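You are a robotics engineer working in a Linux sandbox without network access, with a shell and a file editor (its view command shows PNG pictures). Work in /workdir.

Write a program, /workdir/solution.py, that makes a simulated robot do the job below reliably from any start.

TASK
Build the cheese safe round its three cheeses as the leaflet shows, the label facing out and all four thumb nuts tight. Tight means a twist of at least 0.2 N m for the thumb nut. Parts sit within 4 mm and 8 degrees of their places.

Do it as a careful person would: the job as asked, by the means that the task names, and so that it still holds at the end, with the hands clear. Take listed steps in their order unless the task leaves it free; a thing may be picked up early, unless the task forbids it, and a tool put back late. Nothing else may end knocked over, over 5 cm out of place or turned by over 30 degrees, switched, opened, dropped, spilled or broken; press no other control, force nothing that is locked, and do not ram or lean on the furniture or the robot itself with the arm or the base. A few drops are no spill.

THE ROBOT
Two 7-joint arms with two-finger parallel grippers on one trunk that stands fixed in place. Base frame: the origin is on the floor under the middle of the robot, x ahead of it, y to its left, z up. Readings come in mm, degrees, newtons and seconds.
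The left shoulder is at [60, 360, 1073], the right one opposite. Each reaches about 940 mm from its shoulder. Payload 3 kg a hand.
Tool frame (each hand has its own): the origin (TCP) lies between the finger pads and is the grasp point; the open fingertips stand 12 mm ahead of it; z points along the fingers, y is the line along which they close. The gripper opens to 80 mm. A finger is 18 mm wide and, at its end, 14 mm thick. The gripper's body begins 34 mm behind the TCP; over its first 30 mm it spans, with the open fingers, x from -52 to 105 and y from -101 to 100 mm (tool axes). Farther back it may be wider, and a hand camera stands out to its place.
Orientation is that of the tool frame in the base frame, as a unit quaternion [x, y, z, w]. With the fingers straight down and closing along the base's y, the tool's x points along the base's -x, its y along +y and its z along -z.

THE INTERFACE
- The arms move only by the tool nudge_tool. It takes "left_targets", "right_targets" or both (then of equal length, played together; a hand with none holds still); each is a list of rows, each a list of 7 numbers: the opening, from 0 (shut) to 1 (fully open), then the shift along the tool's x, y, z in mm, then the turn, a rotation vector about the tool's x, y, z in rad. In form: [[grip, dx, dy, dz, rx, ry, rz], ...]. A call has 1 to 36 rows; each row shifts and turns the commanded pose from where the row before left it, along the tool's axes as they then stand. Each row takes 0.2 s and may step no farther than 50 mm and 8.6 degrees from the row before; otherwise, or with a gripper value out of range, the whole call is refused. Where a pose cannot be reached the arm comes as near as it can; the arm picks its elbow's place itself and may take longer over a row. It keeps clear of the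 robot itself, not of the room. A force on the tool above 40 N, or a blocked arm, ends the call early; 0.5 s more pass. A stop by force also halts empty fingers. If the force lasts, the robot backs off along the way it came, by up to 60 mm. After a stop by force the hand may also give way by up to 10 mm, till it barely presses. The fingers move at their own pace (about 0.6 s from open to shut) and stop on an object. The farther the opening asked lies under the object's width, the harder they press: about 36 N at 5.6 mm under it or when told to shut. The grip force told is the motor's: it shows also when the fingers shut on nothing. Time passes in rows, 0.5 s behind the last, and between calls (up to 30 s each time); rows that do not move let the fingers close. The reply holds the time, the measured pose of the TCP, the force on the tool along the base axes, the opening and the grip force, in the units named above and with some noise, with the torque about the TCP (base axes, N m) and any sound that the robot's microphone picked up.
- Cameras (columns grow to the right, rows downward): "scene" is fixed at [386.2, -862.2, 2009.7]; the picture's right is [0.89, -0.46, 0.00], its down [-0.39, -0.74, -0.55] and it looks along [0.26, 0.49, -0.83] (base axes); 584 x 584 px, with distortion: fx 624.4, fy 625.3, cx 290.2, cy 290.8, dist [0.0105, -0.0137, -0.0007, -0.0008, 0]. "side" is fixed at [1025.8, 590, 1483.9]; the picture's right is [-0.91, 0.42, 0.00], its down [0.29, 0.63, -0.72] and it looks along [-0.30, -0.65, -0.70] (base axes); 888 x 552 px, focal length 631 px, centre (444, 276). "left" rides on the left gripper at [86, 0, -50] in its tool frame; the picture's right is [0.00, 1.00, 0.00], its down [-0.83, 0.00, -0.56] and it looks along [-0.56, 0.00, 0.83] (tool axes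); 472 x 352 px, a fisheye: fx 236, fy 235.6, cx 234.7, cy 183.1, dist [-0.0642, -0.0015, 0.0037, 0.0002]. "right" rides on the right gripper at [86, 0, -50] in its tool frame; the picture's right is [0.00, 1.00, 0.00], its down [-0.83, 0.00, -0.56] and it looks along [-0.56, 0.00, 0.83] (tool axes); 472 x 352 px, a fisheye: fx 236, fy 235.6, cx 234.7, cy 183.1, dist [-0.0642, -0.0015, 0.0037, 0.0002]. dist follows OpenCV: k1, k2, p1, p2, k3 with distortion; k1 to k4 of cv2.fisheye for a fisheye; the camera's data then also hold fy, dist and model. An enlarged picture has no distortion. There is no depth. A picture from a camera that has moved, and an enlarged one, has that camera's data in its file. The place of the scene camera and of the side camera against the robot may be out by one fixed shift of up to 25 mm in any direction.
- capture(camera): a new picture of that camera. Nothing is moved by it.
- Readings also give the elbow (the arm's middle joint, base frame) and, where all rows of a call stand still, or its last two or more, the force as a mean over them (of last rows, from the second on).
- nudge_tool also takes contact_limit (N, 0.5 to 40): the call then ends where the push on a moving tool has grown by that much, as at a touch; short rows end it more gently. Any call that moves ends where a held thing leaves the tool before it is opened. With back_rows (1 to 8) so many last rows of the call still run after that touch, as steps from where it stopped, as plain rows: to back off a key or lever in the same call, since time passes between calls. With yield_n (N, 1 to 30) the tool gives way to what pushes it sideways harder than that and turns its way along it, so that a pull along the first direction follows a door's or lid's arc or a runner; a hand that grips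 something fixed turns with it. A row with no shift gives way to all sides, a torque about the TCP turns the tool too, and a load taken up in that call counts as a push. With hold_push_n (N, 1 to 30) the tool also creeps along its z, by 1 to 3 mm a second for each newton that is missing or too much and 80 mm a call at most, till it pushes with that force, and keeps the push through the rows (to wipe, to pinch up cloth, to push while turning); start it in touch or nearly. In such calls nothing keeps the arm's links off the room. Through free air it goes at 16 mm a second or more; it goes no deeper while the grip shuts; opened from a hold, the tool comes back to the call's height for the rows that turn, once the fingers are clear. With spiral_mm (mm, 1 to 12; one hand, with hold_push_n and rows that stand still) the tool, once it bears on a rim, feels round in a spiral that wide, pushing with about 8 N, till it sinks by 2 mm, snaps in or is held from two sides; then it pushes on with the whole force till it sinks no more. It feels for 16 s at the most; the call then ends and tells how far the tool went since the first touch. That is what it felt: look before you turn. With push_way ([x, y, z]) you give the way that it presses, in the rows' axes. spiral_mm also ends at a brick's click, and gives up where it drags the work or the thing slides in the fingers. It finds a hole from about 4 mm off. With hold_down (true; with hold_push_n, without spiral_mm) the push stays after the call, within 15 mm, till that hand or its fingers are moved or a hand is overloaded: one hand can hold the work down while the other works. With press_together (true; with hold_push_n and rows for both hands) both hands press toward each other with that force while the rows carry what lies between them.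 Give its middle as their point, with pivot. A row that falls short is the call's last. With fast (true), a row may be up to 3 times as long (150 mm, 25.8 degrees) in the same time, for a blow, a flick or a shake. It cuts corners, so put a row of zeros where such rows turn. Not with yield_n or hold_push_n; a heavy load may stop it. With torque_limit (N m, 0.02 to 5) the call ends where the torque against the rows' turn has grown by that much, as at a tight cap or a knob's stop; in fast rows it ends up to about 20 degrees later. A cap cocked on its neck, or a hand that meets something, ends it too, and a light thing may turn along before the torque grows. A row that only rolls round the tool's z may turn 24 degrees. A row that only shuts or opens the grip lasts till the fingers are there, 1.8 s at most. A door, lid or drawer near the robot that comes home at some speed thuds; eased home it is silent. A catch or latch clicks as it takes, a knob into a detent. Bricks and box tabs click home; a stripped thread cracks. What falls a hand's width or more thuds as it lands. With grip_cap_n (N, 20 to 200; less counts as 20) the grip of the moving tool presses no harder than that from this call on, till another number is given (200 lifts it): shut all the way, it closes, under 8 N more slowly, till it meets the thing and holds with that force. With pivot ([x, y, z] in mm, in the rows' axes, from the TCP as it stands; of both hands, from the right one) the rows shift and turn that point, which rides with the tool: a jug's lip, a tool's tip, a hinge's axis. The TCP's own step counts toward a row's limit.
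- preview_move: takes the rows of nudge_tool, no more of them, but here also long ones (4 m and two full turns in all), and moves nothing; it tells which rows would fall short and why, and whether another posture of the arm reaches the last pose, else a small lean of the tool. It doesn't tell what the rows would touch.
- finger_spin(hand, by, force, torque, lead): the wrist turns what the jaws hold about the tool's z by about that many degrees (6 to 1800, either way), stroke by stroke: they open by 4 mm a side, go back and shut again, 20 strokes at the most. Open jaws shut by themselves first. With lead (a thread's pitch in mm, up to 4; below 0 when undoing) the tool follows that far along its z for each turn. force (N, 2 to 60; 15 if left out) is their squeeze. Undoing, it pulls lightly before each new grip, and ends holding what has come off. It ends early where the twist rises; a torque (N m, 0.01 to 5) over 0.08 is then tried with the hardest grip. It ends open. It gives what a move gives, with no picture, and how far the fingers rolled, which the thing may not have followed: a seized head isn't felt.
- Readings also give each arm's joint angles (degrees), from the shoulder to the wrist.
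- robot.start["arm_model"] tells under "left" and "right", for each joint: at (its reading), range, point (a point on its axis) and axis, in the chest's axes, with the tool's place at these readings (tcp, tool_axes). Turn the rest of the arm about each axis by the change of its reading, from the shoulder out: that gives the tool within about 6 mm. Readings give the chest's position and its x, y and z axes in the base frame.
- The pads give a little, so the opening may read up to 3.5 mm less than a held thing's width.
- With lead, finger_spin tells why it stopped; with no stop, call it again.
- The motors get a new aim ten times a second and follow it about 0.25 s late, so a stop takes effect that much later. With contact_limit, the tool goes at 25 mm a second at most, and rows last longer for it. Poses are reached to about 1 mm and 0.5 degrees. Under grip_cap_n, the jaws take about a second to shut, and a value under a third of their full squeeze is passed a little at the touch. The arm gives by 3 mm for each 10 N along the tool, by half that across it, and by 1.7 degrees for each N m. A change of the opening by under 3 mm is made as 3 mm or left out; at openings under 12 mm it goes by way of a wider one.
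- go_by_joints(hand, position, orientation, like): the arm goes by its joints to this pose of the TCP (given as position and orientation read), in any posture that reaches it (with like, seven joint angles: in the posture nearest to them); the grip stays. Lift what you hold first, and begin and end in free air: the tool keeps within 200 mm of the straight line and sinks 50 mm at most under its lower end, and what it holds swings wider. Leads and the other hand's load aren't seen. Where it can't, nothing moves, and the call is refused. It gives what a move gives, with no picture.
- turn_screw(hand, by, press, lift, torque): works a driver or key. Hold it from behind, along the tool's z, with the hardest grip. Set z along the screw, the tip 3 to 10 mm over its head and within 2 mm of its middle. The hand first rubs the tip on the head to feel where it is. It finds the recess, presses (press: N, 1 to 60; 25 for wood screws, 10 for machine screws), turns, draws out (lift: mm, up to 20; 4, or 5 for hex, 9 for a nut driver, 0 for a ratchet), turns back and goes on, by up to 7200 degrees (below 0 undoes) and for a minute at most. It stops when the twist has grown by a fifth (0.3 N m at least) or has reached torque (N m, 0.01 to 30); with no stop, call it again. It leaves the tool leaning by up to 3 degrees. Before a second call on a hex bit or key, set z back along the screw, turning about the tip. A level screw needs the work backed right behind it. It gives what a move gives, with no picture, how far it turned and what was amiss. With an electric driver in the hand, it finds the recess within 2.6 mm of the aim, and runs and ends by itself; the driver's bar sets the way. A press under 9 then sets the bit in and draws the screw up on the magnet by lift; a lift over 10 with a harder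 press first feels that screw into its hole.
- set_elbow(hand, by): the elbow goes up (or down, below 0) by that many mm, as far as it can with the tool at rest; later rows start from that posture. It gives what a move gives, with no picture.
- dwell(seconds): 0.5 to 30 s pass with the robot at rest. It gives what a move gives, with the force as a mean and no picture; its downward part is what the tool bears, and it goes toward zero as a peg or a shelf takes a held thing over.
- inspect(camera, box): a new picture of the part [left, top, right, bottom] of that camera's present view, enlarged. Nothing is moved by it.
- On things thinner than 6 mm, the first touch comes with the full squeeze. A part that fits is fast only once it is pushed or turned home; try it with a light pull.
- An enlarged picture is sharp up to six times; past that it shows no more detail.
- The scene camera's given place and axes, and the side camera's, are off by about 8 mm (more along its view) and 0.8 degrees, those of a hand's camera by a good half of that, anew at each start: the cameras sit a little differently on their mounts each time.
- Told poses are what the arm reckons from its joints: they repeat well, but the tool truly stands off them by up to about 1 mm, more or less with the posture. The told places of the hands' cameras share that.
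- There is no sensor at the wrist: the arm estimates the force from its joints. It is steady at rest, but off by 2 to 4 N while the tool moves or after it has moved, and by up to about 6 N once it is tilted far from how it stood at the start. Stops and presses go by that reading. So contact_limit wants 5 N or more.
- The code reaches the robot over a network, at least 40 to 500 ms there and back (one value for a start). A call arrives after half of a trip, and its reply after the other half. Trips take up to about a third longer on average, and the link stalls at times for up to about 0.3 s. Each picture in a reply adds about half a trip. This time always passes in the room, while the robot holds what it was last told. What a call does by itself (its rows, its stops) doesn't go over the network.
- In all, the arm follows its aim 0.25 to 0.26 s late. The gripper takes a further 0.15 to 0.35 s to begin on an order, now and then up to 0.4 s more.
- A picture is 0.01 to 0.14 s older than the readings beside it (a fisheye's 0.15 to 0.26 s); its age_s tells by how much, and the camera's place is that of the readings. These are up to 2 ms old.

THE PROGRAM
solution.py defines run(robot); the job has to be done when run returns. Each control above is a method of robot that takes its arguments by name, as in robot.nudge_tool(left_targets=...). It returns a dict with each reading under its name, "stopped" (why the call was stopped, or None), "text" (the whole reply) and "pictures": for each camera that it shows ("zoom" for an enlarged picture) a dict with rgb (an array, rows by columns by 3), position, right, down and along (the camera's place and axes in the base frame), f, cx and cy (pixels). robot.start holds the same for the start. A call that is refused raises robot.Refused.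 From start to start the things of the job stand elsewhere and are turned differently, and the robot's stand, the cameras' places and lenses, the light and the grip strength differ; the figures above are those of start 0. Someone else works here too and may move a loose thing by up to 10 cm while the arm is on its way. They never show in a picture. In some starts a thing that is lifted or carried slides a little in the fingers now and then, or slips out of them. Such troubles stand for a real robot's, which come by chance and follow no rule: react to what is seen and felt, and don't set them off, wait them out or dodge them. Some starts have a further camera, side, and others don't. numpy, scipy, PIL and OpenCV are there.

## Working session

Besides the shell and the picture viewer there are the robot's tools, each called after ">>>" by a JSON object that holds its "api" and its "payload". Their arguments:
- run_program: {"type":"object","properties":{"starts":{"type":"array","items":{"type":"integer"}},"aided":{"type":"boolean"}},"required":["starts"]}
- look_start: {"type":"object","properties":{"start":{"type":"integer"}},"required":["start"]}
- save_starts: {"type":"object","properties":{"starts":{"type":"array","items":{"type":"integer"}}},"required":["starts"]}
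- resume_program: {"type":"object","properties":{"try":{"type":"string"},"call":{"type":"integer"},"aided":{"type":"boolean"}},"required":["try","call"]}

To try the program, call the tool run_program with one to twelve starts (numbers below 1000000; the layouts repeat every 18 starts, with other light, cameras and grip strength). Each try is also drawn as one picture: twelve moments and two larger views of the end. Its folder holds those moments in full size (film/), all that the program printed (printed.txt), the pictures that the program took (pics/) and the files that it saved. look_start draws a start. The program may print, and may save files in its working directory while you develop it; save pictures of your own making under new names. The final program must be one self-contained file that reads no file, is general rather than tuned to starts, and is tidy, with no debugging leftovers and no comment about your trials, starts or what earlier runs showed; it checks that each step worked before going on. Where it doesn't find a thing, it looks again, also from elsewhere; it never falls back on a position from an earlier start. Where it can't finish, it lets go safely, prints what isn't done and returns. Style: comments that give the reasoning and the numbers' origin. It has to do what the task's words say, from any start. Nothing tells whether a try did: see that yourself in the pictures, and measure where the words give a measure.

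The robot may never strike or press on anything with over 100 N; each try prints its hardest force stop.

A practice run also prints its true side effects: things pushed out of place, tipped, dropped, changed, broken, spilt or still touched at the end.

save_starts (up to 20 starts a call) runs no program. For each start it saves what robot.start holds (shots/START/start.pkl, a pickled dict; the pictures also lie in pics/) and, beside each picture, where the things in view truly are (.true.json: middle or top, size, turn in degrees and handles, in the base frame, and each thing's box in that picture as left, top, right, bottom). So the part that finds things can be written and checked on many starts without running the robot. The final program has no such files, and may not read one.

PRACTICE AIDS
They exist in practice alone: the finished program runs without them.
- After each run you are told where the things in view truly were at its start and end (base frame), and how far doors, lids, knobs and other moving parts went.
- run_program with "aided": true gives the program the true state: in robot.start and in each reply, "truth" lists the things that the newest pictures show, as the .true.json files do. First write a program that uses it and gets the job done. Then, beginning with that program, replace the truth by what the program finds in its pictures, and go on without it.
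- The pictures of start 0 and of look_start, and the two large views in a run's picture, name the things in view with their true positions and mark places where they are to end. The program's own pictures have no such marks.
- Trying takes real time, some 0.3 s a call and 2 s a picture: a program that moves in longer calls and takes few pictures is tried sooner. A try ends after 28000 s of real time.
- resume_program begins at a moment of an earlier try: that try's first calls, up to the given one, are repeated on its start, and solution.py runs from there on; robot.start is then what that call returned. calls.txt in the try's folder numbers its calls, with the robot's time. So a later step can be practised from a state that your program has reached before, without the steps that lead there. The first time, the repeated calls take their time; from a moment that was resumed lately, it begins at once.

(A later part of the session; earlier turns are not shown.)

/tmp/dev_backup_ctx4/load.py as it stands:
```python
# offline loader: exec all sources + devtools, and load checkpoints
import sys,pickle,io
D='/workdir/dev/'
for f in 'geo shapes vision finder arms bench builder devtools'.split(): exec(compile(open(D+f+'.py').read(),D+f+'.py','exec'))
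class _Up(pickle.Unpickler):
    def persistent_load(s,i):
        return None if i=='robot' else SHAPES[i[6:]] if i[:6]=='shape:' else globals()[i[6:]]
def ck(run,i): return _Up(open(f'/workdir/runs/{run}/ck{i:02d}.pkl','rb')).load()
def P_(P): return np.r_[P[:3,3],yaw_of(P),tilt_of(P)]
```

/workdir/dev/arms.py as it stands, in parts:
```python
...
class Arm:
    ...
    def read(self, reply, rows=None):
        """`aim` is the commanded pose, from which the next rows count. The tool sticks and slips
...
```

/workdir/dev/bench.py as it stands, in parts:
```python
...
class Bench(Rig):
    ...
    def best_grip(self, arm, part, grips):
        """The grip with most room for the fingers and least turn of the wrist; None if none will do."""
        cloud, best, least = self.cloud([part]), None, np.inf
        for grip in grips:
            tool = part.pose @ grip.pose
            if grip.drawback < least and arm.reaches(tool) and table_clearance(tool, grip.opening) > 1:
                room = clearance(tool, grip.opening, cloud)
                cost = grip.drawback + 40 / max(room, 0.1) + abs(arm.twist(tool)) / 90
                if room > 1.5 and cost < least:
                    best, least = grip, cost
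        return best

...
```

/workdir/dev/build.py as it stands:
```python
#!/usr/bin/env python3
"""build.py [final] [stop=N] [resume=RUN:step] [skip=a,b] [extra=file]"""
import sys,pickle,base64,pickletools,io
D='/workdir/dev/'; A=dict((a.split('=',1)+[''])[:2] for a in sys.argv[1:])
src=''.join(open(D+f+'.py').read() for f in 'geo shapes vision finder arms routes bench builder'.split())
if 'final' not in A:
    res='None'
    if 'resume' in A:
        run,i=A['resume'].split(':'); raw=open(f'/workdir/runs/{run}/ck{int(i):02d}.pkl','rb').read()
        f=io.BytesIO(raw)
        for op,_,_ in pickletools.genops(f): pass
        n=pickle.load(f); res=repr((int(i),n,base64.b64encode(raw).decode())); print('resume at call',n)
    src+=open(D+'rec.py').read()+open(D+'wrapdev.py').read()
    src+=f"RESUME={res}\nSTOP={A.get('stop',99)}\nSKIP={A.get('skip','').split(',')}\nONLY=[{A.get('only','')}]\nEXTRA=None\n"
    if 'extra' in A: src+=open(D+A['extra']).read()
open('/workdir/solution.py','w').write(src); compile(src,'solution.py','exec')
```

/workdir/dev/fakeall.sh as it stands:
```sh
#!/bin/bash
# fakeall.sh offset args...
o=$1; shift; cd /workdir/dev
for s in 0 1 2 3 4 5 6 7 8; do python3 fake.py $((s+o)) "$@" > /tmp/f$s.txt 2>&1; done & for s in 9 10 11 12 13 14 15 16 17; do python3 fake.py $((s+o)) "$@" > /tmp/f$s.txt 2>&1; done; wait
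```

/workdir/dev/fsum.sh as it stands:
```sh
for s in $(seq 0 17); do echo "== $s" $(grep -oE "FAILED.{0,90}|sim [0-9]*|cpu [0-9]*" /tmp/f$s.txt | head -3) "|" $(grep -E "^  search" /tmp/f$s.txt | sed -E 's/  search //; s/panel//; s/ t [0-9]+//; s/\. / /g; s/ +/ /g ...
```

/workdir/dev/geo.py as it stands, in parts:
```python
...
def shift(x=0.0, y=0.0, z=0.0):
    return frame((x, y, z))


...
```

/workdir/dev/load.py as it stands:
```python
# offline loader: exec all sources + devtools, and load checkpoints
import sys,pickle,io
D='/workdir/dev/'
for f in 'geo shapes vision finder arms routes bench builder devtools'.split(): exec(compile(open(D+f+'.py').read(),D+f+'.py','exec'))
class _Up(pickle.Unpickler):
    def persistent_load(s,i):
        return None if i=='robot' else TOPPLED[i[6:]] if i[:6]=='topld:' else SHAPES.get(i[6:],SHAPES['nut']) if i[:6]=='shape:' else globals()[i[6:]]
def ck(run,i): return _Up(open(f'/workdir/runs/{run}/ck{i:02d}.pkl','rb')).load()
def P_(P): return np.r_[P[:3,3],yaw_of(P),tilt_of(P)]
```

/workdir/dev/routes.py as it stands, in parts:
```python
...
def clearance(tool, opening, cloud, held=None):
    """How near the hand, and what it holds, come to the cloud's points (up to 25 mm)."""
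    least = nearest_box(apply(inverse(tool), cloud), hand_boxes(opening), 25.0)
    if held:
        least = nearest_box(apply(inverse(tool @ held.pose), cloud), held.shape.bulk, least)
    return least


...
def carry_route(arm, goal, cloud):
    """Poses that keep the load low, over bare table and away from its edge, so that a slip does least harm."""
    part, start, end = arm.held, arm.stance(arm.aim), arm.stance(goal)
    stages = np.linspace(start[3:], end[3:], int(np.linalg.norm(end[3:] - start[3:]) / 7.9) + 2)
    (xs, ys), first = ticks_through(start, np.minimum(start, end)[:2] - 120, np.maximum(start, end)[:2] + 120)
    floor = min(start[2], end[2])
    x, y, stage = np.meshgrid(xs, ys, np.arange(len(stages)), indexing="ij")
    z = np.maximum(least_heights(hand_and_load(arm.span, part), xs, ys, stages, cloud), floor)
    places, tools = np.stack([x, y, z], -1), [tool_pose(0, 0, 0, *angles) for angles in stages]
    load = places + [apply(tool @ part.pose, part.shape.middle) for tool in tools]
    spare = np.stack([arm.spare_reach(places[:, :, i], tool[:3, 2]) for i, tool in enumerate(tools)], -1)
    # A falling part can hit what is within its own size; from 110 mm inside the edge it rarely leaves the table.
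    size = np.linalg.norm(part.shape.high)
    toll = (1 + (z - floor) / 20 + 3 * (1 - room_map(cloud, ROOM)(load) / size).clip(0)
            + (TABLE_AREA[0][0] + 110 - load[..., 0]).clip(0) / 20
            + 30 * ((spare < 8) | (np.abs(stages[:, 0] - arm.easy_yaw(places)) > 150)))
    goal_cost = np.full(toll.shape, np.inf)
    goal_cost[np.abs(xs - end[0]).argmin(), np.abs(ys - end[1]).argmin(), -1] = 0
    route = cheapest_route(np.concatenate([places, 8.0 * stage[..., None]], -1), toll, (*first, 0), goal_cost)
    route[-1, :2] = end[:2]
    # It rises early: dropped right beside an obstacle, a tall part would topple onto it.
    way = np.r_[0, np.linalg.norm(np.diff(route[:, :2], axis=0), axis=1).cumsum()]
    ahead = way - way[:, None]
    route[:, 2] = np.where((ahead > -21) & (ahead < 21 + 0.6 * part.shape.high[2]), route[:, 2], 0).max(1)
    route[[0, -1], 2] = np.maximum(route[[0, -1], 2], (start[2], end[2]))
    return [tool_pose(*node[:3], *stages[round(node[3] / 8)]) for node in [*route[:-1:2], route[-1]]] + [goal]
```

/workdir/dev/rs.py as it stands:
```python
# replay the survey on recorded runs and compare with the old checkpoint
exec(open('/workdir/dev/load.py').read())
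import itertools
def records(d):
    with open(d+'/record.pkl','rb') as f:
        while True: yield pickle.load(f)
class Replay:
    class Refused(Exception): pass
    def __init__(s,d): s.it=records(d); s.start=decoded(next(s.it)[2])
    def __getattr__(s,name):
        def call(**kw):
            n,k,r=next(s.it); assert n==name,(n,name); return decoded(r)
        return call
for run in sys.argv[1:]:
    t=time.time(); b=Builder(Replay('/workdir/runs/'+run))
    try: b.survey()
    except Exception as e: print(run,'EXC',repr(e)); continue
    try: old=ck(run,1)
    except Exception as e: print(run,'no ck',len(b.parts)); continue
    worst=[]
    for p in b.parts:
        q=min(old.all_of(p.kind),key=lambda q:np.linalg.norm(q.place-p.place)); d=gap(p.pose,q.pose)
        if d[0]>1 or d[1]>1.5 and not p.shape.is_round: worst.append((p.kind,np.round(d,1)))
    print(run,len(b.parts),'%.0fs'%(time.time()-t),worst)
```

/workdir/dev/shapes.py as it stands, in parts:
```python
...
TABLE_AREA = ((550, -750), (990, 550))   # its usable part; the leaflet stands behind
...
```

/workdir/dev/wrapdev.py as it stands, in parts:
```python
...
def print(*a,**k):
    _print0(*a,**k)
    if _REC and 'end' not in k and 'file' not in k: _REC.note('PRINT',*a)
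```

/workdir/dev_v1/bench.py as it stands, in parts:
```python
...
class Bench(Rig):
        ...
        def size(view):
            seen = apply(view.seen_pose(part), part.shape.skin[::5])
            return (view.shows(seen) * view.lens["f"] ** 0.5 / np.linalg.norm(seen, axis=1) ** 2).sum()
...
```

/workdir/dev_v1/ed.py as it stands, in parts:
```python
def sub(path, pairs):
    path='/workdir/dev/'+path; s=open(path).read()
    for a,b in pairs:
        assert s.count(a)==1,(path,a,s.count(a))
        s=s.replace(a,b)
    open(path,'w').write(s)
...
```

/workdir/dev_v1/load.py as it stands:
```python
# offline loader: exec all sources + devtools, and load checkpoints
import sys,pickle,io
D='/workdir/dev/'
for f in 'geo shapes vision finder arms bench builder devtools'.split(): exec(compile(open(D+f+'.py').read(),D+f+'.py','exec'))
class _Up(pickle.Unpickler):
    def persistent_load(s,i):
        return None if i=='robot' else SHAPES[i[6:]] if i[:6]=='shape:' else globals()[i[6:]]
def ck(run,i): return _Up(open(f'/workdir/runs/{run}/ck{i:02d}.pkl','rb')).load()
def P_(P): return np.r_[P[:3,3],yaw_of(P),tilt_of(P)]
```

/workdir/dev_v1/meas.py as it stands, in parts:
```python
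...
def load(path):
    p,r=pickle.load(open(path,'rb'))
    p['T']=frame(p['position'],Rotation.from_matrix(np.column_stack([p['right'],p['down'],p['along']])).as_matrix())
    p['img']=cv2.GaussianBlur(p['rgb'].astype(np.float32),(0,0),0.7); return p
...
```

```bash
cd /workdir/dev; cat > /tmp/e.py <<'E'
exec(open('ed.py').read())
sub('bench.py',[("""                room = clearance(tool, grip.opening, cloud)
                cost""","""                room = min(clearance(tool @ shift(z=-back), grip.opening, cloud) for back in np.linspace(0, grip.hover, 3))
                cost""")])
sub('routes.py',[("""    # A falling part can hit what is within its own size; from 110 mm inside the edge it rarely leaves the table.
""","""    # A falling part can hit what is within its own size. It rolls by 100 mm or so: from 110 to 190 mm
    # inside the edge, it stays both on the table and within reach.
"""),("""            + (TABLE_AREA[0][0] + 110 - load[..., 0]).clip(0) / 20
""","""            + (np.abs(load[..., 0] - TABLE_AREA[0][0] - 150) - 40).clip(0) / 20
""")])
E
python3 /tmp/e.py; python3 build.py; ./fakeall.sh 0 clear; bash fsum.sh
```

```text
== 0 sim 1041 cpu 9 |
== 1 sim 1052 cpu 12 |
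== 2 sim 1048 cpu 13 |
== 3 sim 1035 cpu 11 |
== 4 sim 1011 cpu 9 |
== 5 sim 1061 cpu 10 |
== 6 sim 1066 cpu 10 |
== 7 sim 1032 cpu 10 |
== 8 sim 1048 cpu 12 |
== 9 sim 1043 cpu 12 |
== 10 sim 1041 cpu 11 |
== 11 sim 1024 cpu 9 |
== 12 sim 1090 cpu 11 |
== 13 sim 1053 cpu 11 |
== 14 sim 1026 cpu 9 |
== 15 sim 1024 cpu 10 |
== 16 sim 1034 cpu 12 |
== 17 sim 1045 cpu 14 |
```

>>> {"api": "run_program", "payload": {"starts": [18,20,24,25]}}

```text
start 18: the program ran to its end; ended at 1883 s after 1266 calls; force stops 1, the hardest at 40 N; side effects: none; picture: runs/016_start18/film.png
truly, at the start (base frame, mm): cheese safe base middle [801.0, -130.0, 823.0], turned -88.0 degrees; grooved post middle [770.0, 196.0, 805.0], turned -58.0 degrees; grooved post middle [627.0, 131.0, 805.0], turned 57.0 degrees; grooved post middle [747.0, 125.0, 805.0], turned -6.0 degrees; grooved post middle [639.0, 236.0, 805.0], turned -154.0 degrees; slatted rack middle [616.0, -448.0, 754.0], turned -92.0 degrees; goat cheese middle [641.0, -193.0, 763.0], turned -89.0 degrees; ashed cheese middle [642.0, -268.0, 772.0], turned -89.0 degrees; washed cheese middle [639.0, -118.0, 766.0], turned -89.0 degrees; long gauze panel middle [864.0, 286.0, 810.0], turned 9.0 degrees; short gauze panel middle [872.0, 235.0, 810.0], turned 9.0 degrees; short gauze panel middle [880.0, 184.0, 810.0], turned 9.0 degrees; labelled gauze panel middle [888.0, 127.0, 810.0], turned 9.0 degrees; cheese safe roof middle [832.0, -442.0, 757.0], turned -101.0 degrees; thumb nut middle [620.0, -21.0, 749.0], turned -112.0 degrees; thumb nut middle [599.0, 32.0, 749.0], turned -76.0 degrees
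truly, at the end (base frame, mm): cheese safe base middle [674.0, -449.0, 823.0], turned -90.0 degrees; grooved post middle [603.0, -544.0, 819.0], turned 0.0 degrees; grooved post middle [745.0, -544.0, 819.0], turned 90.0 degrees; grooved post middle [744.0, -354.0, 819.0], turned -176.0 degrees; grooved post middle [605.0, -353.0, 819.0], turned -90.0 degrees; slatted rack middle [673.0, -450.0, 768.0], turned -90.0 degrees; goat cheese middle [675.0, -397.0, 780.0], turned -3.0 degrees; ashed cheese middle [676.0, -450.0, 789.0], turned -90.0 degrees; washed cheese middle [675.0, -501.0, 783.0], turned 91.0 degrees; long gauze panel middle [842.0, -256.0, 743.0], turned -118.0 degrees; short gauze panel middle [674.0, -545.0, 822.0], turned 180.0 degrees; short gauze panel middle [688.0, -225.0, 750.0], turned -177.0 degrees; labelled gauze panel middle [889.0, 127.0, 810.0], turned 9.0 degrees; cheese safe roof middle [680.0, -690.0, 757.0], turned -180.0 degrees; thumb nut middle [620.0, -21.0, 749.0], turned -112.0 degrees; thumb nut middle [763.0, -98.0, 749.0], turned -60.0 degrees
0 look round 17; 1 clear the roof out of the way 31; 2 bring the base within reach 0; 3 rack 23; 4 slide the base to the work place 15; Starting the step again: stopped in row 11 (right hand): the held thing left the tool; the commanded pose is now the measured one.
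Starting the step again: stopped in row 4 (right hand): the held thing left the tool; the commanded pose is now the measured one.
5 goat cheese 99; 6 ashed cheese 21; Starting the step again: stopped in row 14 (right hand): the held thing left the tool; the commanded pose is now the measured one.
Starting the step again: the ashed cheese doesn't sit right.
7 washed cheese 185; Starting the step again: stopped in row 15 (right hand): the held thing left the tool; the commanded pose is now the measured one.
8 post 1 80; Starting the step again: stopped in row 2 (right hand): the held thing left the tool; the commanded pose is now the measured one.
9 post 2 100; Starting the step again: stopped in row 29 (right hand): the held thing left the tool; the commanded pose is now the measured one.
Starting the step again: the post doesn't go into its socket.
10 post 3 162; 11 post 4 90; 12 long panel 65; Starting the step again: stopped in row 11 (left hand): the held thing left the tool; the commanded pose is now the measured one.
Starting the step again: stopped in row 13 (left hand): the force on the tool passed its limit at 40 N (the readings are from after the stop); the commanded pose is now the measured one.
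13 short panel 257; Starting the step again: stopped in row 15 (right hand): the held thing left the tool; the commanded pose is now the measured one.
Starting the step again: the short panel doesn't find its grooves.
Starting the step again: the short panel doesn't find its grooves.
Starting the step again: the short panel doesn't find its grooves.
Starting the step again: the short panel doesn't find its grooves.
Starting the step again: the short panel doesn't find its grooves.
Starting the step again: the short panel doesn't find its grooves.
Starting the step again: the short panel doesn't find its grooves.
Starting the step again: the short panel doesn't find its grooves.
Starting the step again: the short panel doesn't find its grooves.

FAILED short panel Failure('it went wrong ten times')

start 20: the program ran to its end; ended at 1321 s after 663 calls; force stops 0; side effects: none; picture: runs/016_start20/film.png
truly, at the start (base frame, mm): cheese safe base middle [817.0, -90.0, 823.0], turned -93.0 degrees; grooved post middle [682.0, 125.0, 805.0], turned -95.0 degrees; grooved post middle [719.0, 208.0, 805.0], turned 103.0 degrees; grooved post middle [605.0, 259.0, 805.0], turned 19.0 degrees; grooved post middle [773.0, 374.0, 805.0], turned 141.0 degrees; slatted rack middle [644.0, -400.0, 754.0], turned -90.0 degrees; goat cheese middle [621.0, -164.0, 763.0], turned -96.0 degrees; ashed cheese middle [613.0, -239.0, 772.0], turned -96.0 degrees; washed cheese middle [629.0, -90.0, 766.0], turned -96.0 degrees; long gauze panel middle [881.0, 273.0, 810.0], turned -25.0 degrees; short gauze panel middle [859.0, 226.0, 810.0], turned -25.0 degrees; short gauze panel middle [838.0, 178.0, 810.0], turned -25.0 degrees; labelled gauze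 panel middle [814.0, 126.0, 810.0], turned -25.0 degrees; cheese safe roof middle [839.0, -368.0, 757.0], turned -74.0 degrees; thumb nut middle [612.0, -1.0, 749.0], turned -82.0 degrees; thumb nut middle [594.0, 101.0, 749.0], turned -92.0 degrees
truly, at the end (base frame, mm): cheese safe base middle [678.0, -431.0, 823.0], turned -95.0 degrees; grooved post middle [739.0, -532.0, 819.0], turned 85.0 degrees; grooved post middle [756.0, -343.0, 819.0], turned 173.0 degrees; grooved post middle [600.0, -521.0, 819.0], turned -5.0 degrees; grooved post middle [616.0, -330.0, 819.0], turned -96.0 degrees; slatted rack middle [677.0, -432.0, 768.0], turned -95.0 degrees; goat cheese middle [683.0, -380.0, 780.0], turned -98.0 degrees; ashed cheese middle [678.0, -431.0, 789.0], turned -95.0 degrees; washed cheese middle [673.0, -485.0, 783.0], turned -95.0 degrees; long gauze panel middle [747.0, -438.0, 822.0], turned -95.0 degrees; short gauze panel middle [686.0, -336.0, 822.0], turned 175.0 degrees; short gauze panel middle [669.0, -526.0, 822.0], turned 175.0 degrees; labelled gauze panel middle [602.0, -426.0, 822.0], turned -95.0 degrees; cheese safe roof middle [678.0, -432.0, 901.0], turned -95.0 degrees; thumb nut middle [756.0, -343.0, 903.0], turned 10.0 degrees; thumb nut middle [617.0, -331.0, 903.0], turned -6.0 degrees
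0 look round 18; 1 clear the roof out of the way 34; 2 bring the base within reach 0; Starting the step again: the rack isn't where it was.
Starting the step again: stopped in row 8 (right hand): the held thing left the tool; the commanded pose is now the measured one.
3 rack 91; 4 slide the base to the work place 15; 5 goat cheese 22; 6 ashed cheese 23; 7 washed cheese 27; 8 post 1 44; 9 post 2 55; 10 post 3 54; Starting the step again: stopped in row 24 (right hand): the held thing left the tool; the commanded pose is now the measured one.
11 post 4 105; 12 long panel 60; 13 short panel 64; 14 short panel 63; 15 labelled panel 56; 16 roof 35; 17 nut 1 122; Starting the step again: stopped in row 6 (right hand): the held thing left the tool; the commanded pose is now the measured one.
18 nut 2 167; 19 nut 3 139; 20 nut 4 119; DONE 1321

start 24: the program ran to its end; ended at 505 s after 254 calls; force stops 0; side effects: none; picture: runs/016_start24/film.png
truly, at the start (base frame, mm): cheese safe base middle [824.0, -131.0, 823.0], turned -87.0 degrees; grooved post middle [712.0, 135.0, 805.0], turned -74.0 degrees; grooved post middle [691.0, 53.0, 805.0], turned 99.0 degrees; grooved post middle [635.0, 211.0, 805.0], turned -34.0 degrees; grooved post middle [701.0, 199.0, 805.0], turned 171.0 degrees; slatted rack middle [628.0, -454.0, 754.0], turned -93.0 degrees; goat cheese middle [616.0, -191.0, 763.0], turned -85.0 degrees; ashed cheese middle [623.0, -266.0, 772.0], turned -85.0 degrees; washed cheese middle [610.0, -117.0, 766.0], turned -85.0 degrees; long gauze panel middle [817.0, 318.0, 810.0], turned 17.0 degrees; short gauze panel middle [832.0, 269.0, 810.0], turned 17.0 degrees; short gauze panel middle [847.0, 219.0, 810.0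], turned 17.0 degrees; labelled gauze panel middle [864.0, 164.0, 810.0], turned 17.0 degrees; cheese safe roof middle [813.0, -411.0, 757.0], turned -92.0 degrees; thumb nut middle [610.0, -42.0, 749.0], turned -96.0 degrees; thumb nut middle [604.0, 111.0, 749.0], turned -70.0 degrees
truly, at the end (base frame, mm): cheese safe base middle [678.0, -450.0, 823.0], turned -93.0 degrees; grooved post middle [753.0, -359.0, 819.0], turned 177.0 degrees; grooved post middle [744.0, -549.0, 819.0], turned 87.0 degrees; grooved post middle [613.0, -353.0, 819.0], turned -93.0 degrees; grooved post middle [604.0, -543.0, 819.0], turned -2.0 degrees; slatted rack middle [677.0, -451.0, 768.0], turned -92.0 degrees; goat cheese middle [680.0, -399.0, 780.0], turned -93.0 degrees; ashed cheese middle [677.0, -450.0, 789.0], turned -93.0 degrees; washed cheese middle [675.0, -503.0, 783.0], turned -92.0 degrees; long gauze panel middle [813.0, 317.0, 810.0], turned 17.0 degrees; short gauze panel middle [832.0, 268.0, 810.0], turned 17.0 degrees; short gauze panel middle [847.0, 219.0, 810.0], turned 17.0 degrees; labelled gauze panel middle [864.0, 164.0, 810.0], turned 17.0 degrees; cheese safe roof middle [680.0, -691.0, 757.0], turned 180.0 degrees; thumb nut middle [610.0, -42.0, 749.0], turned -96.0 degrees; thumb nut middle [604.0, 111.0, 749.0], turned -70.0 degrees
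0 look round 24; 1 clear the roof out of the way 36; 2 bring the base within reach 0; 3 rack 28; 4 slide the base to the work place 18; 5 goat cheese 25; 6 ashed cheese 30; 7 washed cheese 30; 8 post 1 50; 9 post 2 64; 10 post 3 65; 11 post 4 67; Starting the step again: stopped in row 36 (left hand): the arm was blocked; the commanded pose is now the measured one.
Starting the step again: left hand out of reach, approached as far as the arm can.
Starting the step again: left hand out of reach, approached as far as the arm can.
Starting the step again: left hand out of reach, approached as far as the arm can.
Starting the step again: left hand out of reach, approached as far as the arm can.
Starting the step again: left hand out of reach, approached as far as the arm can.
Starting the step again: left hand out of reach, approached as far as the arm can.
Starting the step again: left hand out of reach, approached as far as the arm can.
Starting the step again: left hand out of reach, approached as far as the arm can.
Starting the step again: left hand out of reach, approached as far as the arm can.

FAILED long panel Failure('it went wrong ten times')

start 25: the program ran to its end; ended at 1188 s after 601 calls; force stops 0; side effects: none; picture: runs/016_start25/film.png
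truly, at the start (base frame, mm): cheese safe base middle [831.0, -126.0, 823.0], turned -101.0 degrees; grooved post middle [713.0, 174.0, 805.0], turned -86.0 degrees; grooved post middle [649.0, 151.0, 805.0], turned 59.0 degrees; grooved post middle [591.0, 162.0, 805.0], turned 6.0 degrees; grooved post middle [643.0, 203.0, 805.0], turned -177.0 degrees; slatted rack middle [643.0, -426.0, 754.0], turned -103.0 degrees; goat cheese middle [638.0, -188.0, 763.0], turned -96.0 degrees; ashed cheese middle [630.0, -262.0, 772.0], turned -96.0 degrees; washed cheese middle [645.0, -113.0, 766.0], turned -96.0 degrees; long gauze panel middle [804.0, 275.0, 810.0], turned 0.0 degrees; short gauze panel middle [804.0, 223.0, 810.0], turned 0.0 degrees; short gauze panel middle [804.0, 171.0, 810.0], turned 0.0 degrees; labelled gauze panel middle [804.0, 114.0, 810.0], turned 0.0 degrees; cheese safe roof middle [837.0, -430.0, 757.0], turned -89.0 degrees; thumb nut middle [585.0, -22.0, 749.0], turned -75.0 degrees; thumb nut middle [595.0, 83.0, 749.0], turned -104.0 degrees
truly, at the end (base frame, mm): cheese safe base middle [675.0, -444.0, 823.0], turned -92.0 degrees; grooved post middle [601.0, -536.0, 819.0], turned -2.0 degrees; grooved post middle [741.0, -543.0, 819.0], turned 88.0 degrees; grooved post middle [749.0, -353.0, 819.0], turned 177.0 degrees; grooved post middle [609.0, -346.0, 819.0], turned -92.0 degrees; slatted rack middle [674.0, -445.0, 768.0], turned -92.0 degrees; goat cheese middle [677.0, -392.0, 780.0], turned -162.0 degrees; ashed cheese middle [676.0, -443.0, 789.0], turned -92.0 degrees; washed cheese middle [672.0, -497.0, 783.0], turned -93.0 degrees; long gauze panel middle [744.0, -448.0, 822.0], turned -92.0 degrees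; short gauze panel middle [671.0, -540.0, 822.0], turned 177.0 degrees; short gauze panel middle [678.0, -350.0, 822.0], turned 178.0 degrees; labelled gauze panel middle [598.0, -441.0, 822.0], turned -92.0 degrees; cheese safe roof middle [675.0, -443.0, 901.0], turned -92.0 degrees; thumb nut middle [741.0, -542.0, 903.0], turned 26.0 degrees; thumb nut middle [609.0, -347.0, 903.0], turned -18.0 degrees
0 look round 16; 1 clear the roof out of the way 31; 2 bring the base within reach 0; 3 rack 22; 4 slide the base to the work place 16; Starting the step again: stopped in row 7 (right hand): the held thing left the tool; the commanded pose is now the measured one.
5 goat cheese 66; 6 ashed cheese 22; 7 washed cheese 22; 8 post 1 35; 9 post 2 45; 10 post 3 64; 11 post 4 49; 12 long panel 59; 13 short panel 68; 14 short panel 61; 15 labelled panel 60; 16 roof 29; 17 nut 1 121; 18 nut 2 122; 19 nut 3 128; A nut has come to its stop, but only 0.18 N m of its twist could be felt.
20 nut 4 147; DONE 1188
```

```bash
cd /workdir
cat dev/lg; grep -n "=====\|PRINT\|stopped" runs/016_start24/log.txt | cut -c1-170 | tail -40
```

```text
#!/bin/bash
# lg RUN from to [width]
awk "/===== $2 /{p=1} /===== $3 /{p=0} p" /workdir/runs/$1/log.txt | grep '^\[' | sed 's/{.contact_limit.: \([0-9]*\).0}/CL\1/; s/stopped nudge_tool.*as was asked.*/STOP/; s/ M\[[^]]*\]//g; s/  */ /g' | cut -c1-${4:-150}
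1:[0 0] ===== 0 look round
21:[20 24] ===== 1 clear the roof out of the way
36:[34 60] ===== 2 bring the base within reach
37:[34 60] ===== 3 rack
56:[52 89] ===== 4 slide the base to the work place
67:[62 107] ===== 5 goat cheese
82:[76 132] ===== 6 ashed cheese
100:[93 163] ===== 7 washed cheese
115:[107 193] ===== 8 post 1
129:[121 229] stopped nudge_tool stopped in row 8 (right hand): the force on the tool changed by as much as was asked; the commanded pose now l
132:[123 234] stopped nudge_tool stopped in row 5 (right hand): the force on the tool changed by as much as was asked; the commanded pose now l
139:[128 243] ===== 9 post 2
166:[155 298] stopped nudge_tool stopped in row 8 (right hand): the force on the tool changed by as much as was asked; the commanded pose now l
173:[160 306] ===== 10 post 3
204:[190 371] ===== 11 post 4
231:[217 430] stopped nudge_tool stopped in row 8 (right hand): the force on the tool changed by as much as was asked; the commanded pose now l
238:[222 438] ===== 12 long panel
245:[229 461] stopped nudge_tool stopped in row 36 (left hand): the arm was blocked; the commanded pose is now the measured one
247:[229 461] PRINT Starting the step again: stopped in row 36 (left hand): the arm was blocked; the commanded pose is now the measured one.
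250:[231 464] PRINT Starting the step again: left hand out of reach, approached as far as the arm can.
253:[233 467] PRINT Starting the step again: left hand out of reach, approached as far as the arm can.
256:[235 469] PRINT Starting the step again: left hand out of reach, approached as far as the arm can.
259:[237 472] PRINT Starting the step again: left hand out of reach, approached as far as the arm can.
262:[239 474] PRINT Starting the step again: left hand out of reach, approached as far as the arm can.
265:[241 477] PRINT Starting the step again: left hand out of reach, approached as far as the arm can.
268:[243 480] PRINT Starting the step again: left hand out of reach, approached as far as the arm can.
271:[245 482] PRINT Starting the step again: left hand out of reach, approached as far as the arm can.
274:[247 485] PRINT Starting the step again: left hand out of reach, approached as far as the arm can.
283:[247 485] PRINT 
287:[250 498] stopped nudge_tool stopped in row 21 (left hand): the force on the tool changed by as much as was asked; the commanded pose now l
```

View /workdir/runs/016_start20/film.png

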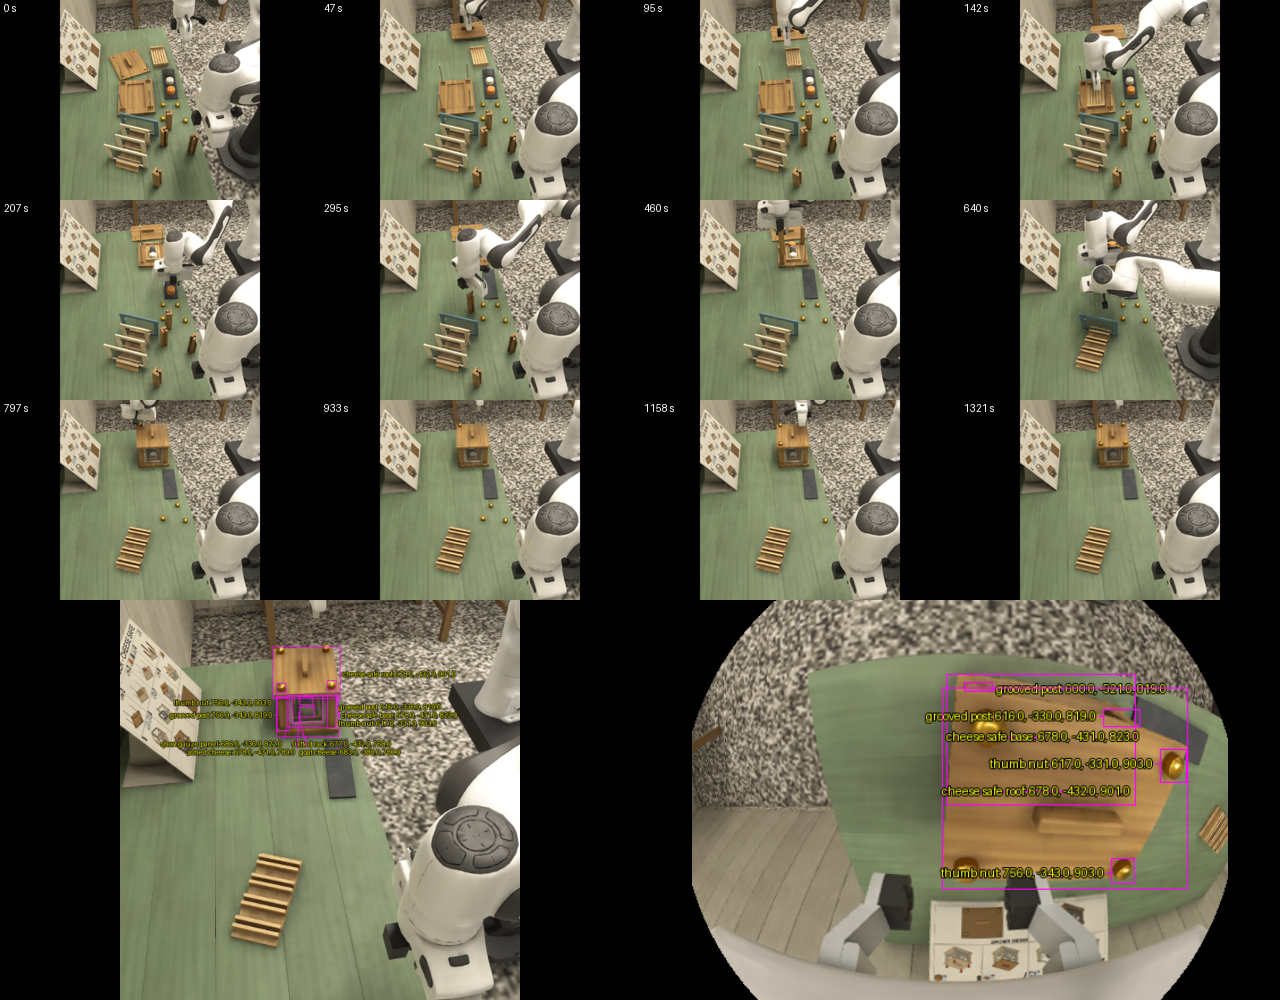

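```bash
cd /workdir; dev/lg 016_start24 12 13 170 | head -24; cat > /tmp/j.py <<'E'
exec(open('/workdir/dev/load.py').read())
def records(d):
    with open(d+'/record.pkl','rb') as f:
        while True:
            try: yield pickle.load(f)
            except EOFError: return
run,h,a,b=sys.argv[1],sys.argv[2],int(sys.argv[3]),int(sys.argv[4])
for i,(n,kw,r) in enumerate(records('/workdir/runs/'+run)):
    if a<=i<=b and not isinstance(r,str) and h+'_position' in r and (h+'_targets' in kw or n!='nudge_tool') and n not in('inspect','capture'):
        print(i,n,len(kw.get(h+'_targets',[])),np.round(r[h+'_position']),np.round(r[h+'_joint angles']),np.round(r[h+'_elbow']),r[h+'_contact_force'],[ (k,r[k]) for k in r if 'reach' in k])
    if i==0 and a==0: print([(j['range']) for j in r['arm_model'][h]['joints']] if 'joints' in r['arm_model'][h] else r['arm_model'][h])
E
python3 /tmp/j.py 016_start24 left 0 260 | cut -c1-250 | awk 'NR<3 || NR>18'
```

```text
[222 438] ===== 12 long panel
[223 442] play l8 [714.5 285.7 893.6 197.06 -45.38 -0.35] w19.1 g0.0 F[1.6 0.3 2.5] r9 [ 630.6 -539.8 1020.1 180. 0.11 0.23] w39.1 g0.1 F[ 1.4 0.6 -1.5] 
[224 442] fit long panel sup 0.77 d [ 4.64 -0.83 -0.13 -0. -0.1 -0.87] at [821.21 318.52 747.85 16.15 0.1 ]
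[225 444] play l1 [726.8 291.3 883.8 195.72 -45.02 -0.21] w19.1 g0.0 F[0.6 0.5 3.8] 
[226 446] play l8 [748.5 298. 861.5 195.87 -45.01 -0.15] w19.1 g0.1 F[0.6 0.3 3. ] CL7 
[227 448] play l1 [748.5 298. 861.5 195.87 -45.01 -0.15] w6.5 g27.4 F[0.7 0.4 2.9] 
[228 450] play l8 [748.9 297.8 892.6 195.77 -44.9 -0.08] w6.5 g26.7 F[ 1.2 -0.4 1.3] CL10 
[229 461] stopped nudge_tool stopped in row 36 (left hand): the arm was blocked; the commanded pose is now the measured one
[229 461] play l39 [715.9 -14.5 862.2 94.01 -48.61 -15.87] w6.5 g27.3 F[ 1.1 -1.1 2.9] 
[229 461] PRINT Starting the step again: stopped in row 36 (left hand): the arm was blocked; the commanded pose is now the measured one.
[230 463] play l2 [715.9 -14.5 862.2 94.01 -48.61 -15.87] w6.5 g26.9 F[ 1.1 -1.1 3. ] r2 [ 631. -539.4 1020.7 180. 0.11 0.23] w39.1 g0.0 F[-0.5 -1.9 -0.4] 
[231 464] play l7 [715.9 -14.5 862.2 94.01 -48.61 -15.87] w6.5 g27.0 F[ 1.2 -1.1 3. ] 
[231 464] PRINT Starting the step again: left hand out of reach, approached as far as the arm can.
[232 465] play l2 [715.9 -14.5 862.2 94.01 -48.61 -15.87] w6.5 g26.9 F[ 1.2 -1.1 3. ] r2 [ 631. -539.4 1020.7 180. 0.11 0.23] w39.1 g0.2 F[-0.5 -2. -0.2] 
[233 467] play l7 [715.9 -14.5 862.2 94.01 -48.61 -15.87] w6.5 g27.0 F[ 1.2 -1. 3. ] 
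[233 467] PRINT Starting the step again: left hand out of reach, approached as far as the arm can.
[234 468] play l2 [715.9 -14.5 862.2 94.01 -48.61 -15.87] w6.5 g26.8 F[ 1.3 -1. 2.9] r2 [ 631. -539.4 1020.7 180. 0.11 0.23] w39.1 g0.0 F[-0.6 -2. -0.2] 
[235 469] play l7 [715.9 -14.5 862.2 94.01 -48.61 -15.87] w6.5 g27.1 F[ 1.2 -1.1 2.9] 
[235 469] PRINT Starting the step again: left hand out of reach, approached as far as the arm can.
[236 470] play l2 [715.9 -14.5 862.2 94.01 -48.61 -15.87] w6.5 g27.0 F[ 1.2 -1. 3. ] r2 [ 631. -539.4 1020.7 180. 0.11 0.23] w39.1 g0.2 F[-0.5 -1.8 -0.4] 
[237 472] play l7 [715.9 -14.5 862.2 94.01 -48.61 -15.87] w6.5 g27.4 F[ 1.2 -1.2 3. ] 
[237 472] PRINT Starting the step again: left hand out of reach, approached as far as the arm can.
[238 473] play l2 [715.9 -14.5 862.2 94.01 -48.61 -15.87] w6.5 g27.2 F[ 1.2 -1.2 3. ] r2 [ 631. -539.4 1020.7 180. 0.11 0.23] w39.1 g0.0 F[-0.5 -1.9 -0.2] 
[239 474] play l7 [715.9 -14.5 862.2 94.01 -48.61 -15.87] w6.5 g26.7 F[ 1.2 -1. 2.8] 
0 start 0 [ 579.  198. 1024.] [ 12.   2.   5. 123.  -0.  55.  18.] [ 150.  333. 1386.] [0.0, 0.0, 0.0] []
{'at': [11.95, 2.18, 5.42, 123.04, -0.26, 54.79, 17.51], 'range': [[-164.0, 164.0], [-99.0, 99.0], [-164.0, 164.0], [6.0, 174.0], [-164.0, 164.0], [-33.0, 179.0], [-209.0, 119.0]], 'point': [[60.0, 360.0, 0.0], [60.0, 360.0, 0.0], [71.8, 357.5, 315.8
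161 nudge_tool 25 [699. 199. 907.] [ -10.   33.   28.  101.  -20.   51. -161.] [ 297.  364. 1297.] [-0.2, -1.1, 1.4] []
163 nudge_tool 1 [700. 199. 887.] [ -10.   35.   28.  101.  -20.   49. -162.] [ 306.  366. 1288.] [1.1, -1.1, 3.5] []
164 nudge_tool 7 [700. 199. 861.] [  -9.   38.   26.  101.  -22.   46. -161.] [ 315.  365. 1277.] [1.8, -0.1, 5.2] []
165 nudge_tool 1 [700. 199. 861.] [  -9.   38.   26.  101.  -22.   46. -161.] [ 315.  365. 1277.] [2.0, -0.2, 5.2] []
166 nudge_tool 2 [700. 199. 885.] [ -10.   35.   27.  101.  -21.   49. -162.] [ 306.  365. 1288.] [1.7, 0.9, 1.0] []
167 nudge_tool 20 [660.  49. 881.] [ 21.  35.   7.  98.  -5.  48. -30.] [ 288.  260. 1285.] [0.9, 0.5, 1.3] []
169 nudge_tool 1 [659.  51. 866.] [ 21.  36.   7.  98.  -5.  46. -29.] [ 292.  259. 1279.] [-0.2, 1.3, 2.4] []
170 nudge_tool 4 [660.  50. 861.] [ 22.  37.   7.  97.  -6.  47. -29.] [ 295.  257. 1276.] [2.7, 0.8, 3.7] []
171 nudge_tool 1 [661.  50. 860.] [ 22.  37.   7.  97.  -6.  46. -29.] [ 295.  257. 1275.] [2.6, 1.4, 2.6] []
172 nudge_tool 2 [660.  51. 905.] [ 21.  33.   7.  97.  -5.  51. -30.] [ 281.  264. 1293.] [1.4, -0.6, 1.8] []
174 nudge_tool 15 [ 642.  470. 1020.] [ -0.  11. -11. 113.   2.  57. -13.] [ 199.  376. 1368.] [0.6, 0.3, 2.3] []
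191 nudge_tool 17 [636. 211. 906.] [   7.   20.    8.  118.   -4.   42. -106.] [ 244.  327. 1341.] [3.6, 1.7, 3.7] []
193 nudge_tool 1 [635. 210. 886.] [   7.   23.    8.  117.   -5.   41. -106.] [ 254.  325. 1333.] [1.4, 1.1, 2.6] []
194 nudge_tool 6 [635. 211. 862.] [   7.   25.    8.  118.   -6.   37. -106.] [ 265.  324. 1324.] [3.2, -0.2, 2.9] []
195 nudge_tool 1 [635. 211. 862.] [   7.   25.    8.  118.   -6.   37. -106.] [ 265.  324. 1324.] [3.1, -0.3, 3.0] []
196 nudge_tool 2 [635. 211. 885.] [   6.   22.    8.  118.   -5.   40. -106.] [ 254.  326. 1334.] [2.9, 0.9, 1.1] []
197 nudge_tool 15 [660.  51. 882.] [ 27.  35.   0.  98.   0.  48. -33.] [ 280.  247. 1286.] [1.0, 1.1, 1.6] []
199 nudge_tool 1 [660.  51. 867.] [ 27.  36.   0.  98.   0.  46. -33.] [ 285.  245. 1280.] [1.5, 0.5, 1.3] []
200 nudge_tool 4 [660.  50. 862.] [ 27.  37.   0.  97.   0.  46. -33.] [ 287.  243. 1277.] [1.0, -0.5, 4.1] []
201 nudge_tool 1 [660.  50. 860.] [ 27.  37.   0.  97.   0.  46. -33.] [ 287.  243. 1276.] [0.6, 0.0, 3.8] []
202 nudge_tool 2 [660.  50. 906.] [ 27.  33.   0.  97.   0.  51. -33.] [ 274.  251. 1294.] [1.7, 0.1, 3.2] []
204 nudge_tool 17 [ 641.  470. 1022.] [  9.  11. -21. 113.   4.  56. -14.] [ 197.  368. 1369.] [2.4, 0.7, 3.3] []
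223 nudge_tool 9 [714. 286. 894.] [ 54.  41. -46. 127.   5. -14.  37.] [ 255.  194. 1276.] [1.6, 0.3, 2.5] []
225 nudge_tool 1 [727. 291. 884.] [ 48.  41. -42. 124.   2. -15.  37.] [ 271.  207. 1270.] [0.6, 0.5, 3.8] []
226 nudge_tool 8 [748. 298. 862.] [ 43.  46. -38. 118.   2. -15.  37.] [ 293.  213. 1248.] [0.6, 0.3, 3.0] []
227 nudge_tool 1 [748. 298. 862.] [ 43.  46. -38. 118.   2. -15.  37.] [ 293.  213. 1248.] [0.7, 0.4, 2.9] []
228 nudge_tool 8 [749. 298. 893.] [ 44.  41. -40. 120.   1. -12.  36.] [ 280.  218. 1268.] [1.2, -0.4, 1.3] []
229 nudge_tool 36 [716. -14. 862.] [   2.   73.   35.   48. -165.  -34.   96.] [ 379.  298. 1103.] [1.1, -1.1, 2.9] []
230 nudge_tool 2 [716. -14. 862.] [   2.   73.   35.   48. -165.  -34.   96.] [ 379.  298. 1103.] [1.1, -1.1, 3.0] []
231 nudge_tool 7 [716. -14. 862.] [   2.   73.   35.   48. -165.  -34.   96.] [ 379.  298. 1103.] [1.2, -1.1, 3.0] [('left hand out of reach, approached as far as the arm can', 'row 2 (row 2: joint 5, 6 at its end (1 is at the shoulder); short by 14.
232 nudge_tool 2 [716. -14. 862.] [   2.   73.   35.   48. -165.  -34.   96.] [ 379.  298. 1103.] [1.2, -1.1, 3.0] []
233 nudge_tool 7 [716. -14. 862.] [   2.   73.   35.   48. -165.  -34.   96.] [ 379.  298. 1103.] [1.2, -1.0, 3.0] [('left hand out of reach, approached as far as the arm can', 'row 2 (row 2: joint 5, 6 at its end (1 is at the shoulder); short by 14.
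234 nudge_tool 2 [716. -14. 862.] [   2.   73.   35.   48. -165.  -34.   96.] [ 379.  298. 1103.] [1.3, -1.0, 2.9] []
235 nudge_tool 7 [716. -14. 862.] [   2.   73.   35.   48. -165.  -34.   96.] [ 379.  298. 1103.] [1.2, -1.1, 2.9] [('left hand out of reach, approached as far as the arm can', 'row 2 (row 2: joint 5, 6 at its end (1 is at the shoulder); short by 14.
236 nudge_tool 2 [716. -14. 862.] [   2.   73.   35.   48. -165.  -34.   96.] [ 379.  298. 1103.] [1.2, -1.0, 3.0] []
237 nudge_tool 7 [716. -14. 862.] [   2.   73.   35.   48. -165.  -34.   96.] [ 379.  298. 1103.] [1.2, -1.2, 3.0] [('left hand out of reach, approached as far as the arm can', 'row 2 (row 2: joint 5, 6 at its end (1 is at the shoulder); short by 14.
238 nudge_tool 2 [716. -14. 862.] [   2.   73.   35.   48. -165.  -34.   96.] [ 379.  298. 1103.] [1.2, -1.2, 3.0] []
239 nudge_tool 7 [716. -14. 862.] [   2.   73.   35.   48. -165.  -34.   96.] [ 379.  298. 1103.] [1.2, -1.0, 2.8] [('left hand out of reach, approached as far as the arm can', 'row 2 (row 2: joint 5, 6 at its end (1 is at the shoulder); short by 14.
240 nudge_tool 2 [716. -14. 862.] [   2.   73.   35.   48. -165.  -34.   96.] [ 379.  298. 1103.] [1.3, -1.1, 3.0] []
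241 nudge_tool 7 [716. -14. 862.] [   2.   73.   35.   48. -165.  -34.   96.] [ 379.  298. 1103.] [1.3, -1.2, 2.8] [('left hand out of reach, approached as far as the arm can', 'row 2 (row 2: joint 5, 6 at its end (1 is at the shoulder); short by 14.
242 nudge_tool 2 [716. -14. 862.] [   2.   73.   35.   48. -165.  -34.   96.] [ 379.  298. 1103.] [1.2, -1.1, 2.9] []
243 nudge_tool 7 [716. -14. 862.] [   2.   73.   35.   48. -165.  -34.   96.] [ 379.  298. 1103.] [1.3, -1.2, 2.9] [('left hand out of reach, approached as far as the arm can', 'row 2 (row 2: joint 5, 6 at its end (1 is at the shoulder); short by 14.
244 nudge_tool 2 [716. -14. 862.] [   2.   73.   35.   48. -165.  -34.   96.] [ 379.  298. 1103.] [1.2, -1.1, 3.0] []
245 nudge_tool 7 [716. -14. 862.] [   2.   73.   35.   48. -165.  -34.   96.] [ 379.  298. 1103.] [1.2, -1.2, 3.0] [('left hand out of reach, approached as far as the arm can', 'row 2 (row 2: joint 5, 6 at its end (1 is at the shoulder); short by 14.
246 nudge_tool 2 [716. -14. 862.] [   2.   73.   35.   48. -165.  -34.   96.] [ 379.  298. 1103.] [1.2, -1.1, 2.9] []
247 nudge_tool 7 [716. -14. 862.] [   2.   73.   35.   48. -165.  -34.   96.] [ 379.  298. 1103.] [1.2, -1.1, 2.9] [('left hand out of reach, approached as far as the arm can', 'row 2 (row 2: joint 5, 6 at its end (1 is at the shoulder); short by 14.
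248 nudge_tool 2 [716. -14. 862.] [   2.   73.   35.   48. -165.  -34.   96.] [ 379.  298. 1103.] [1.2, -1.1, 2.9] []
249 nudge_tool 29 [744. 296. 897.] [ -50.   52.   63.  112. -117.   46.   99.] [ 293.  521. 1236.] [0.7, 1.6, 2.2] []
250 nudge_tool 24 [744. 295. 861.] [ -47.   55.   59.  111. -122.   46.  102.] [ 305.  520. 1219.] [0.4, -0.8, 4.1] []
251 nudge_tool 1 [744. 295. 861.] [ -47.   55.   59.  111. -122.   46.  102.] [ 305.  520. 1219.] [0.6, -0.8, 4.0] []
252 nudge_tool 3 [714. 286. 892.] [ -51.   49.   63.  118. -118.   47.  104.] [ 282.  517. 1253.] [0.7, -2.2, 4.3] []
253 nudge_tool 8 [ 639.  470. 1020.] [-81.  48.  86. 110. -50.  75.  22.] [ 177.  585. 1279.] [2.5, -1.6, 1.5] []
```

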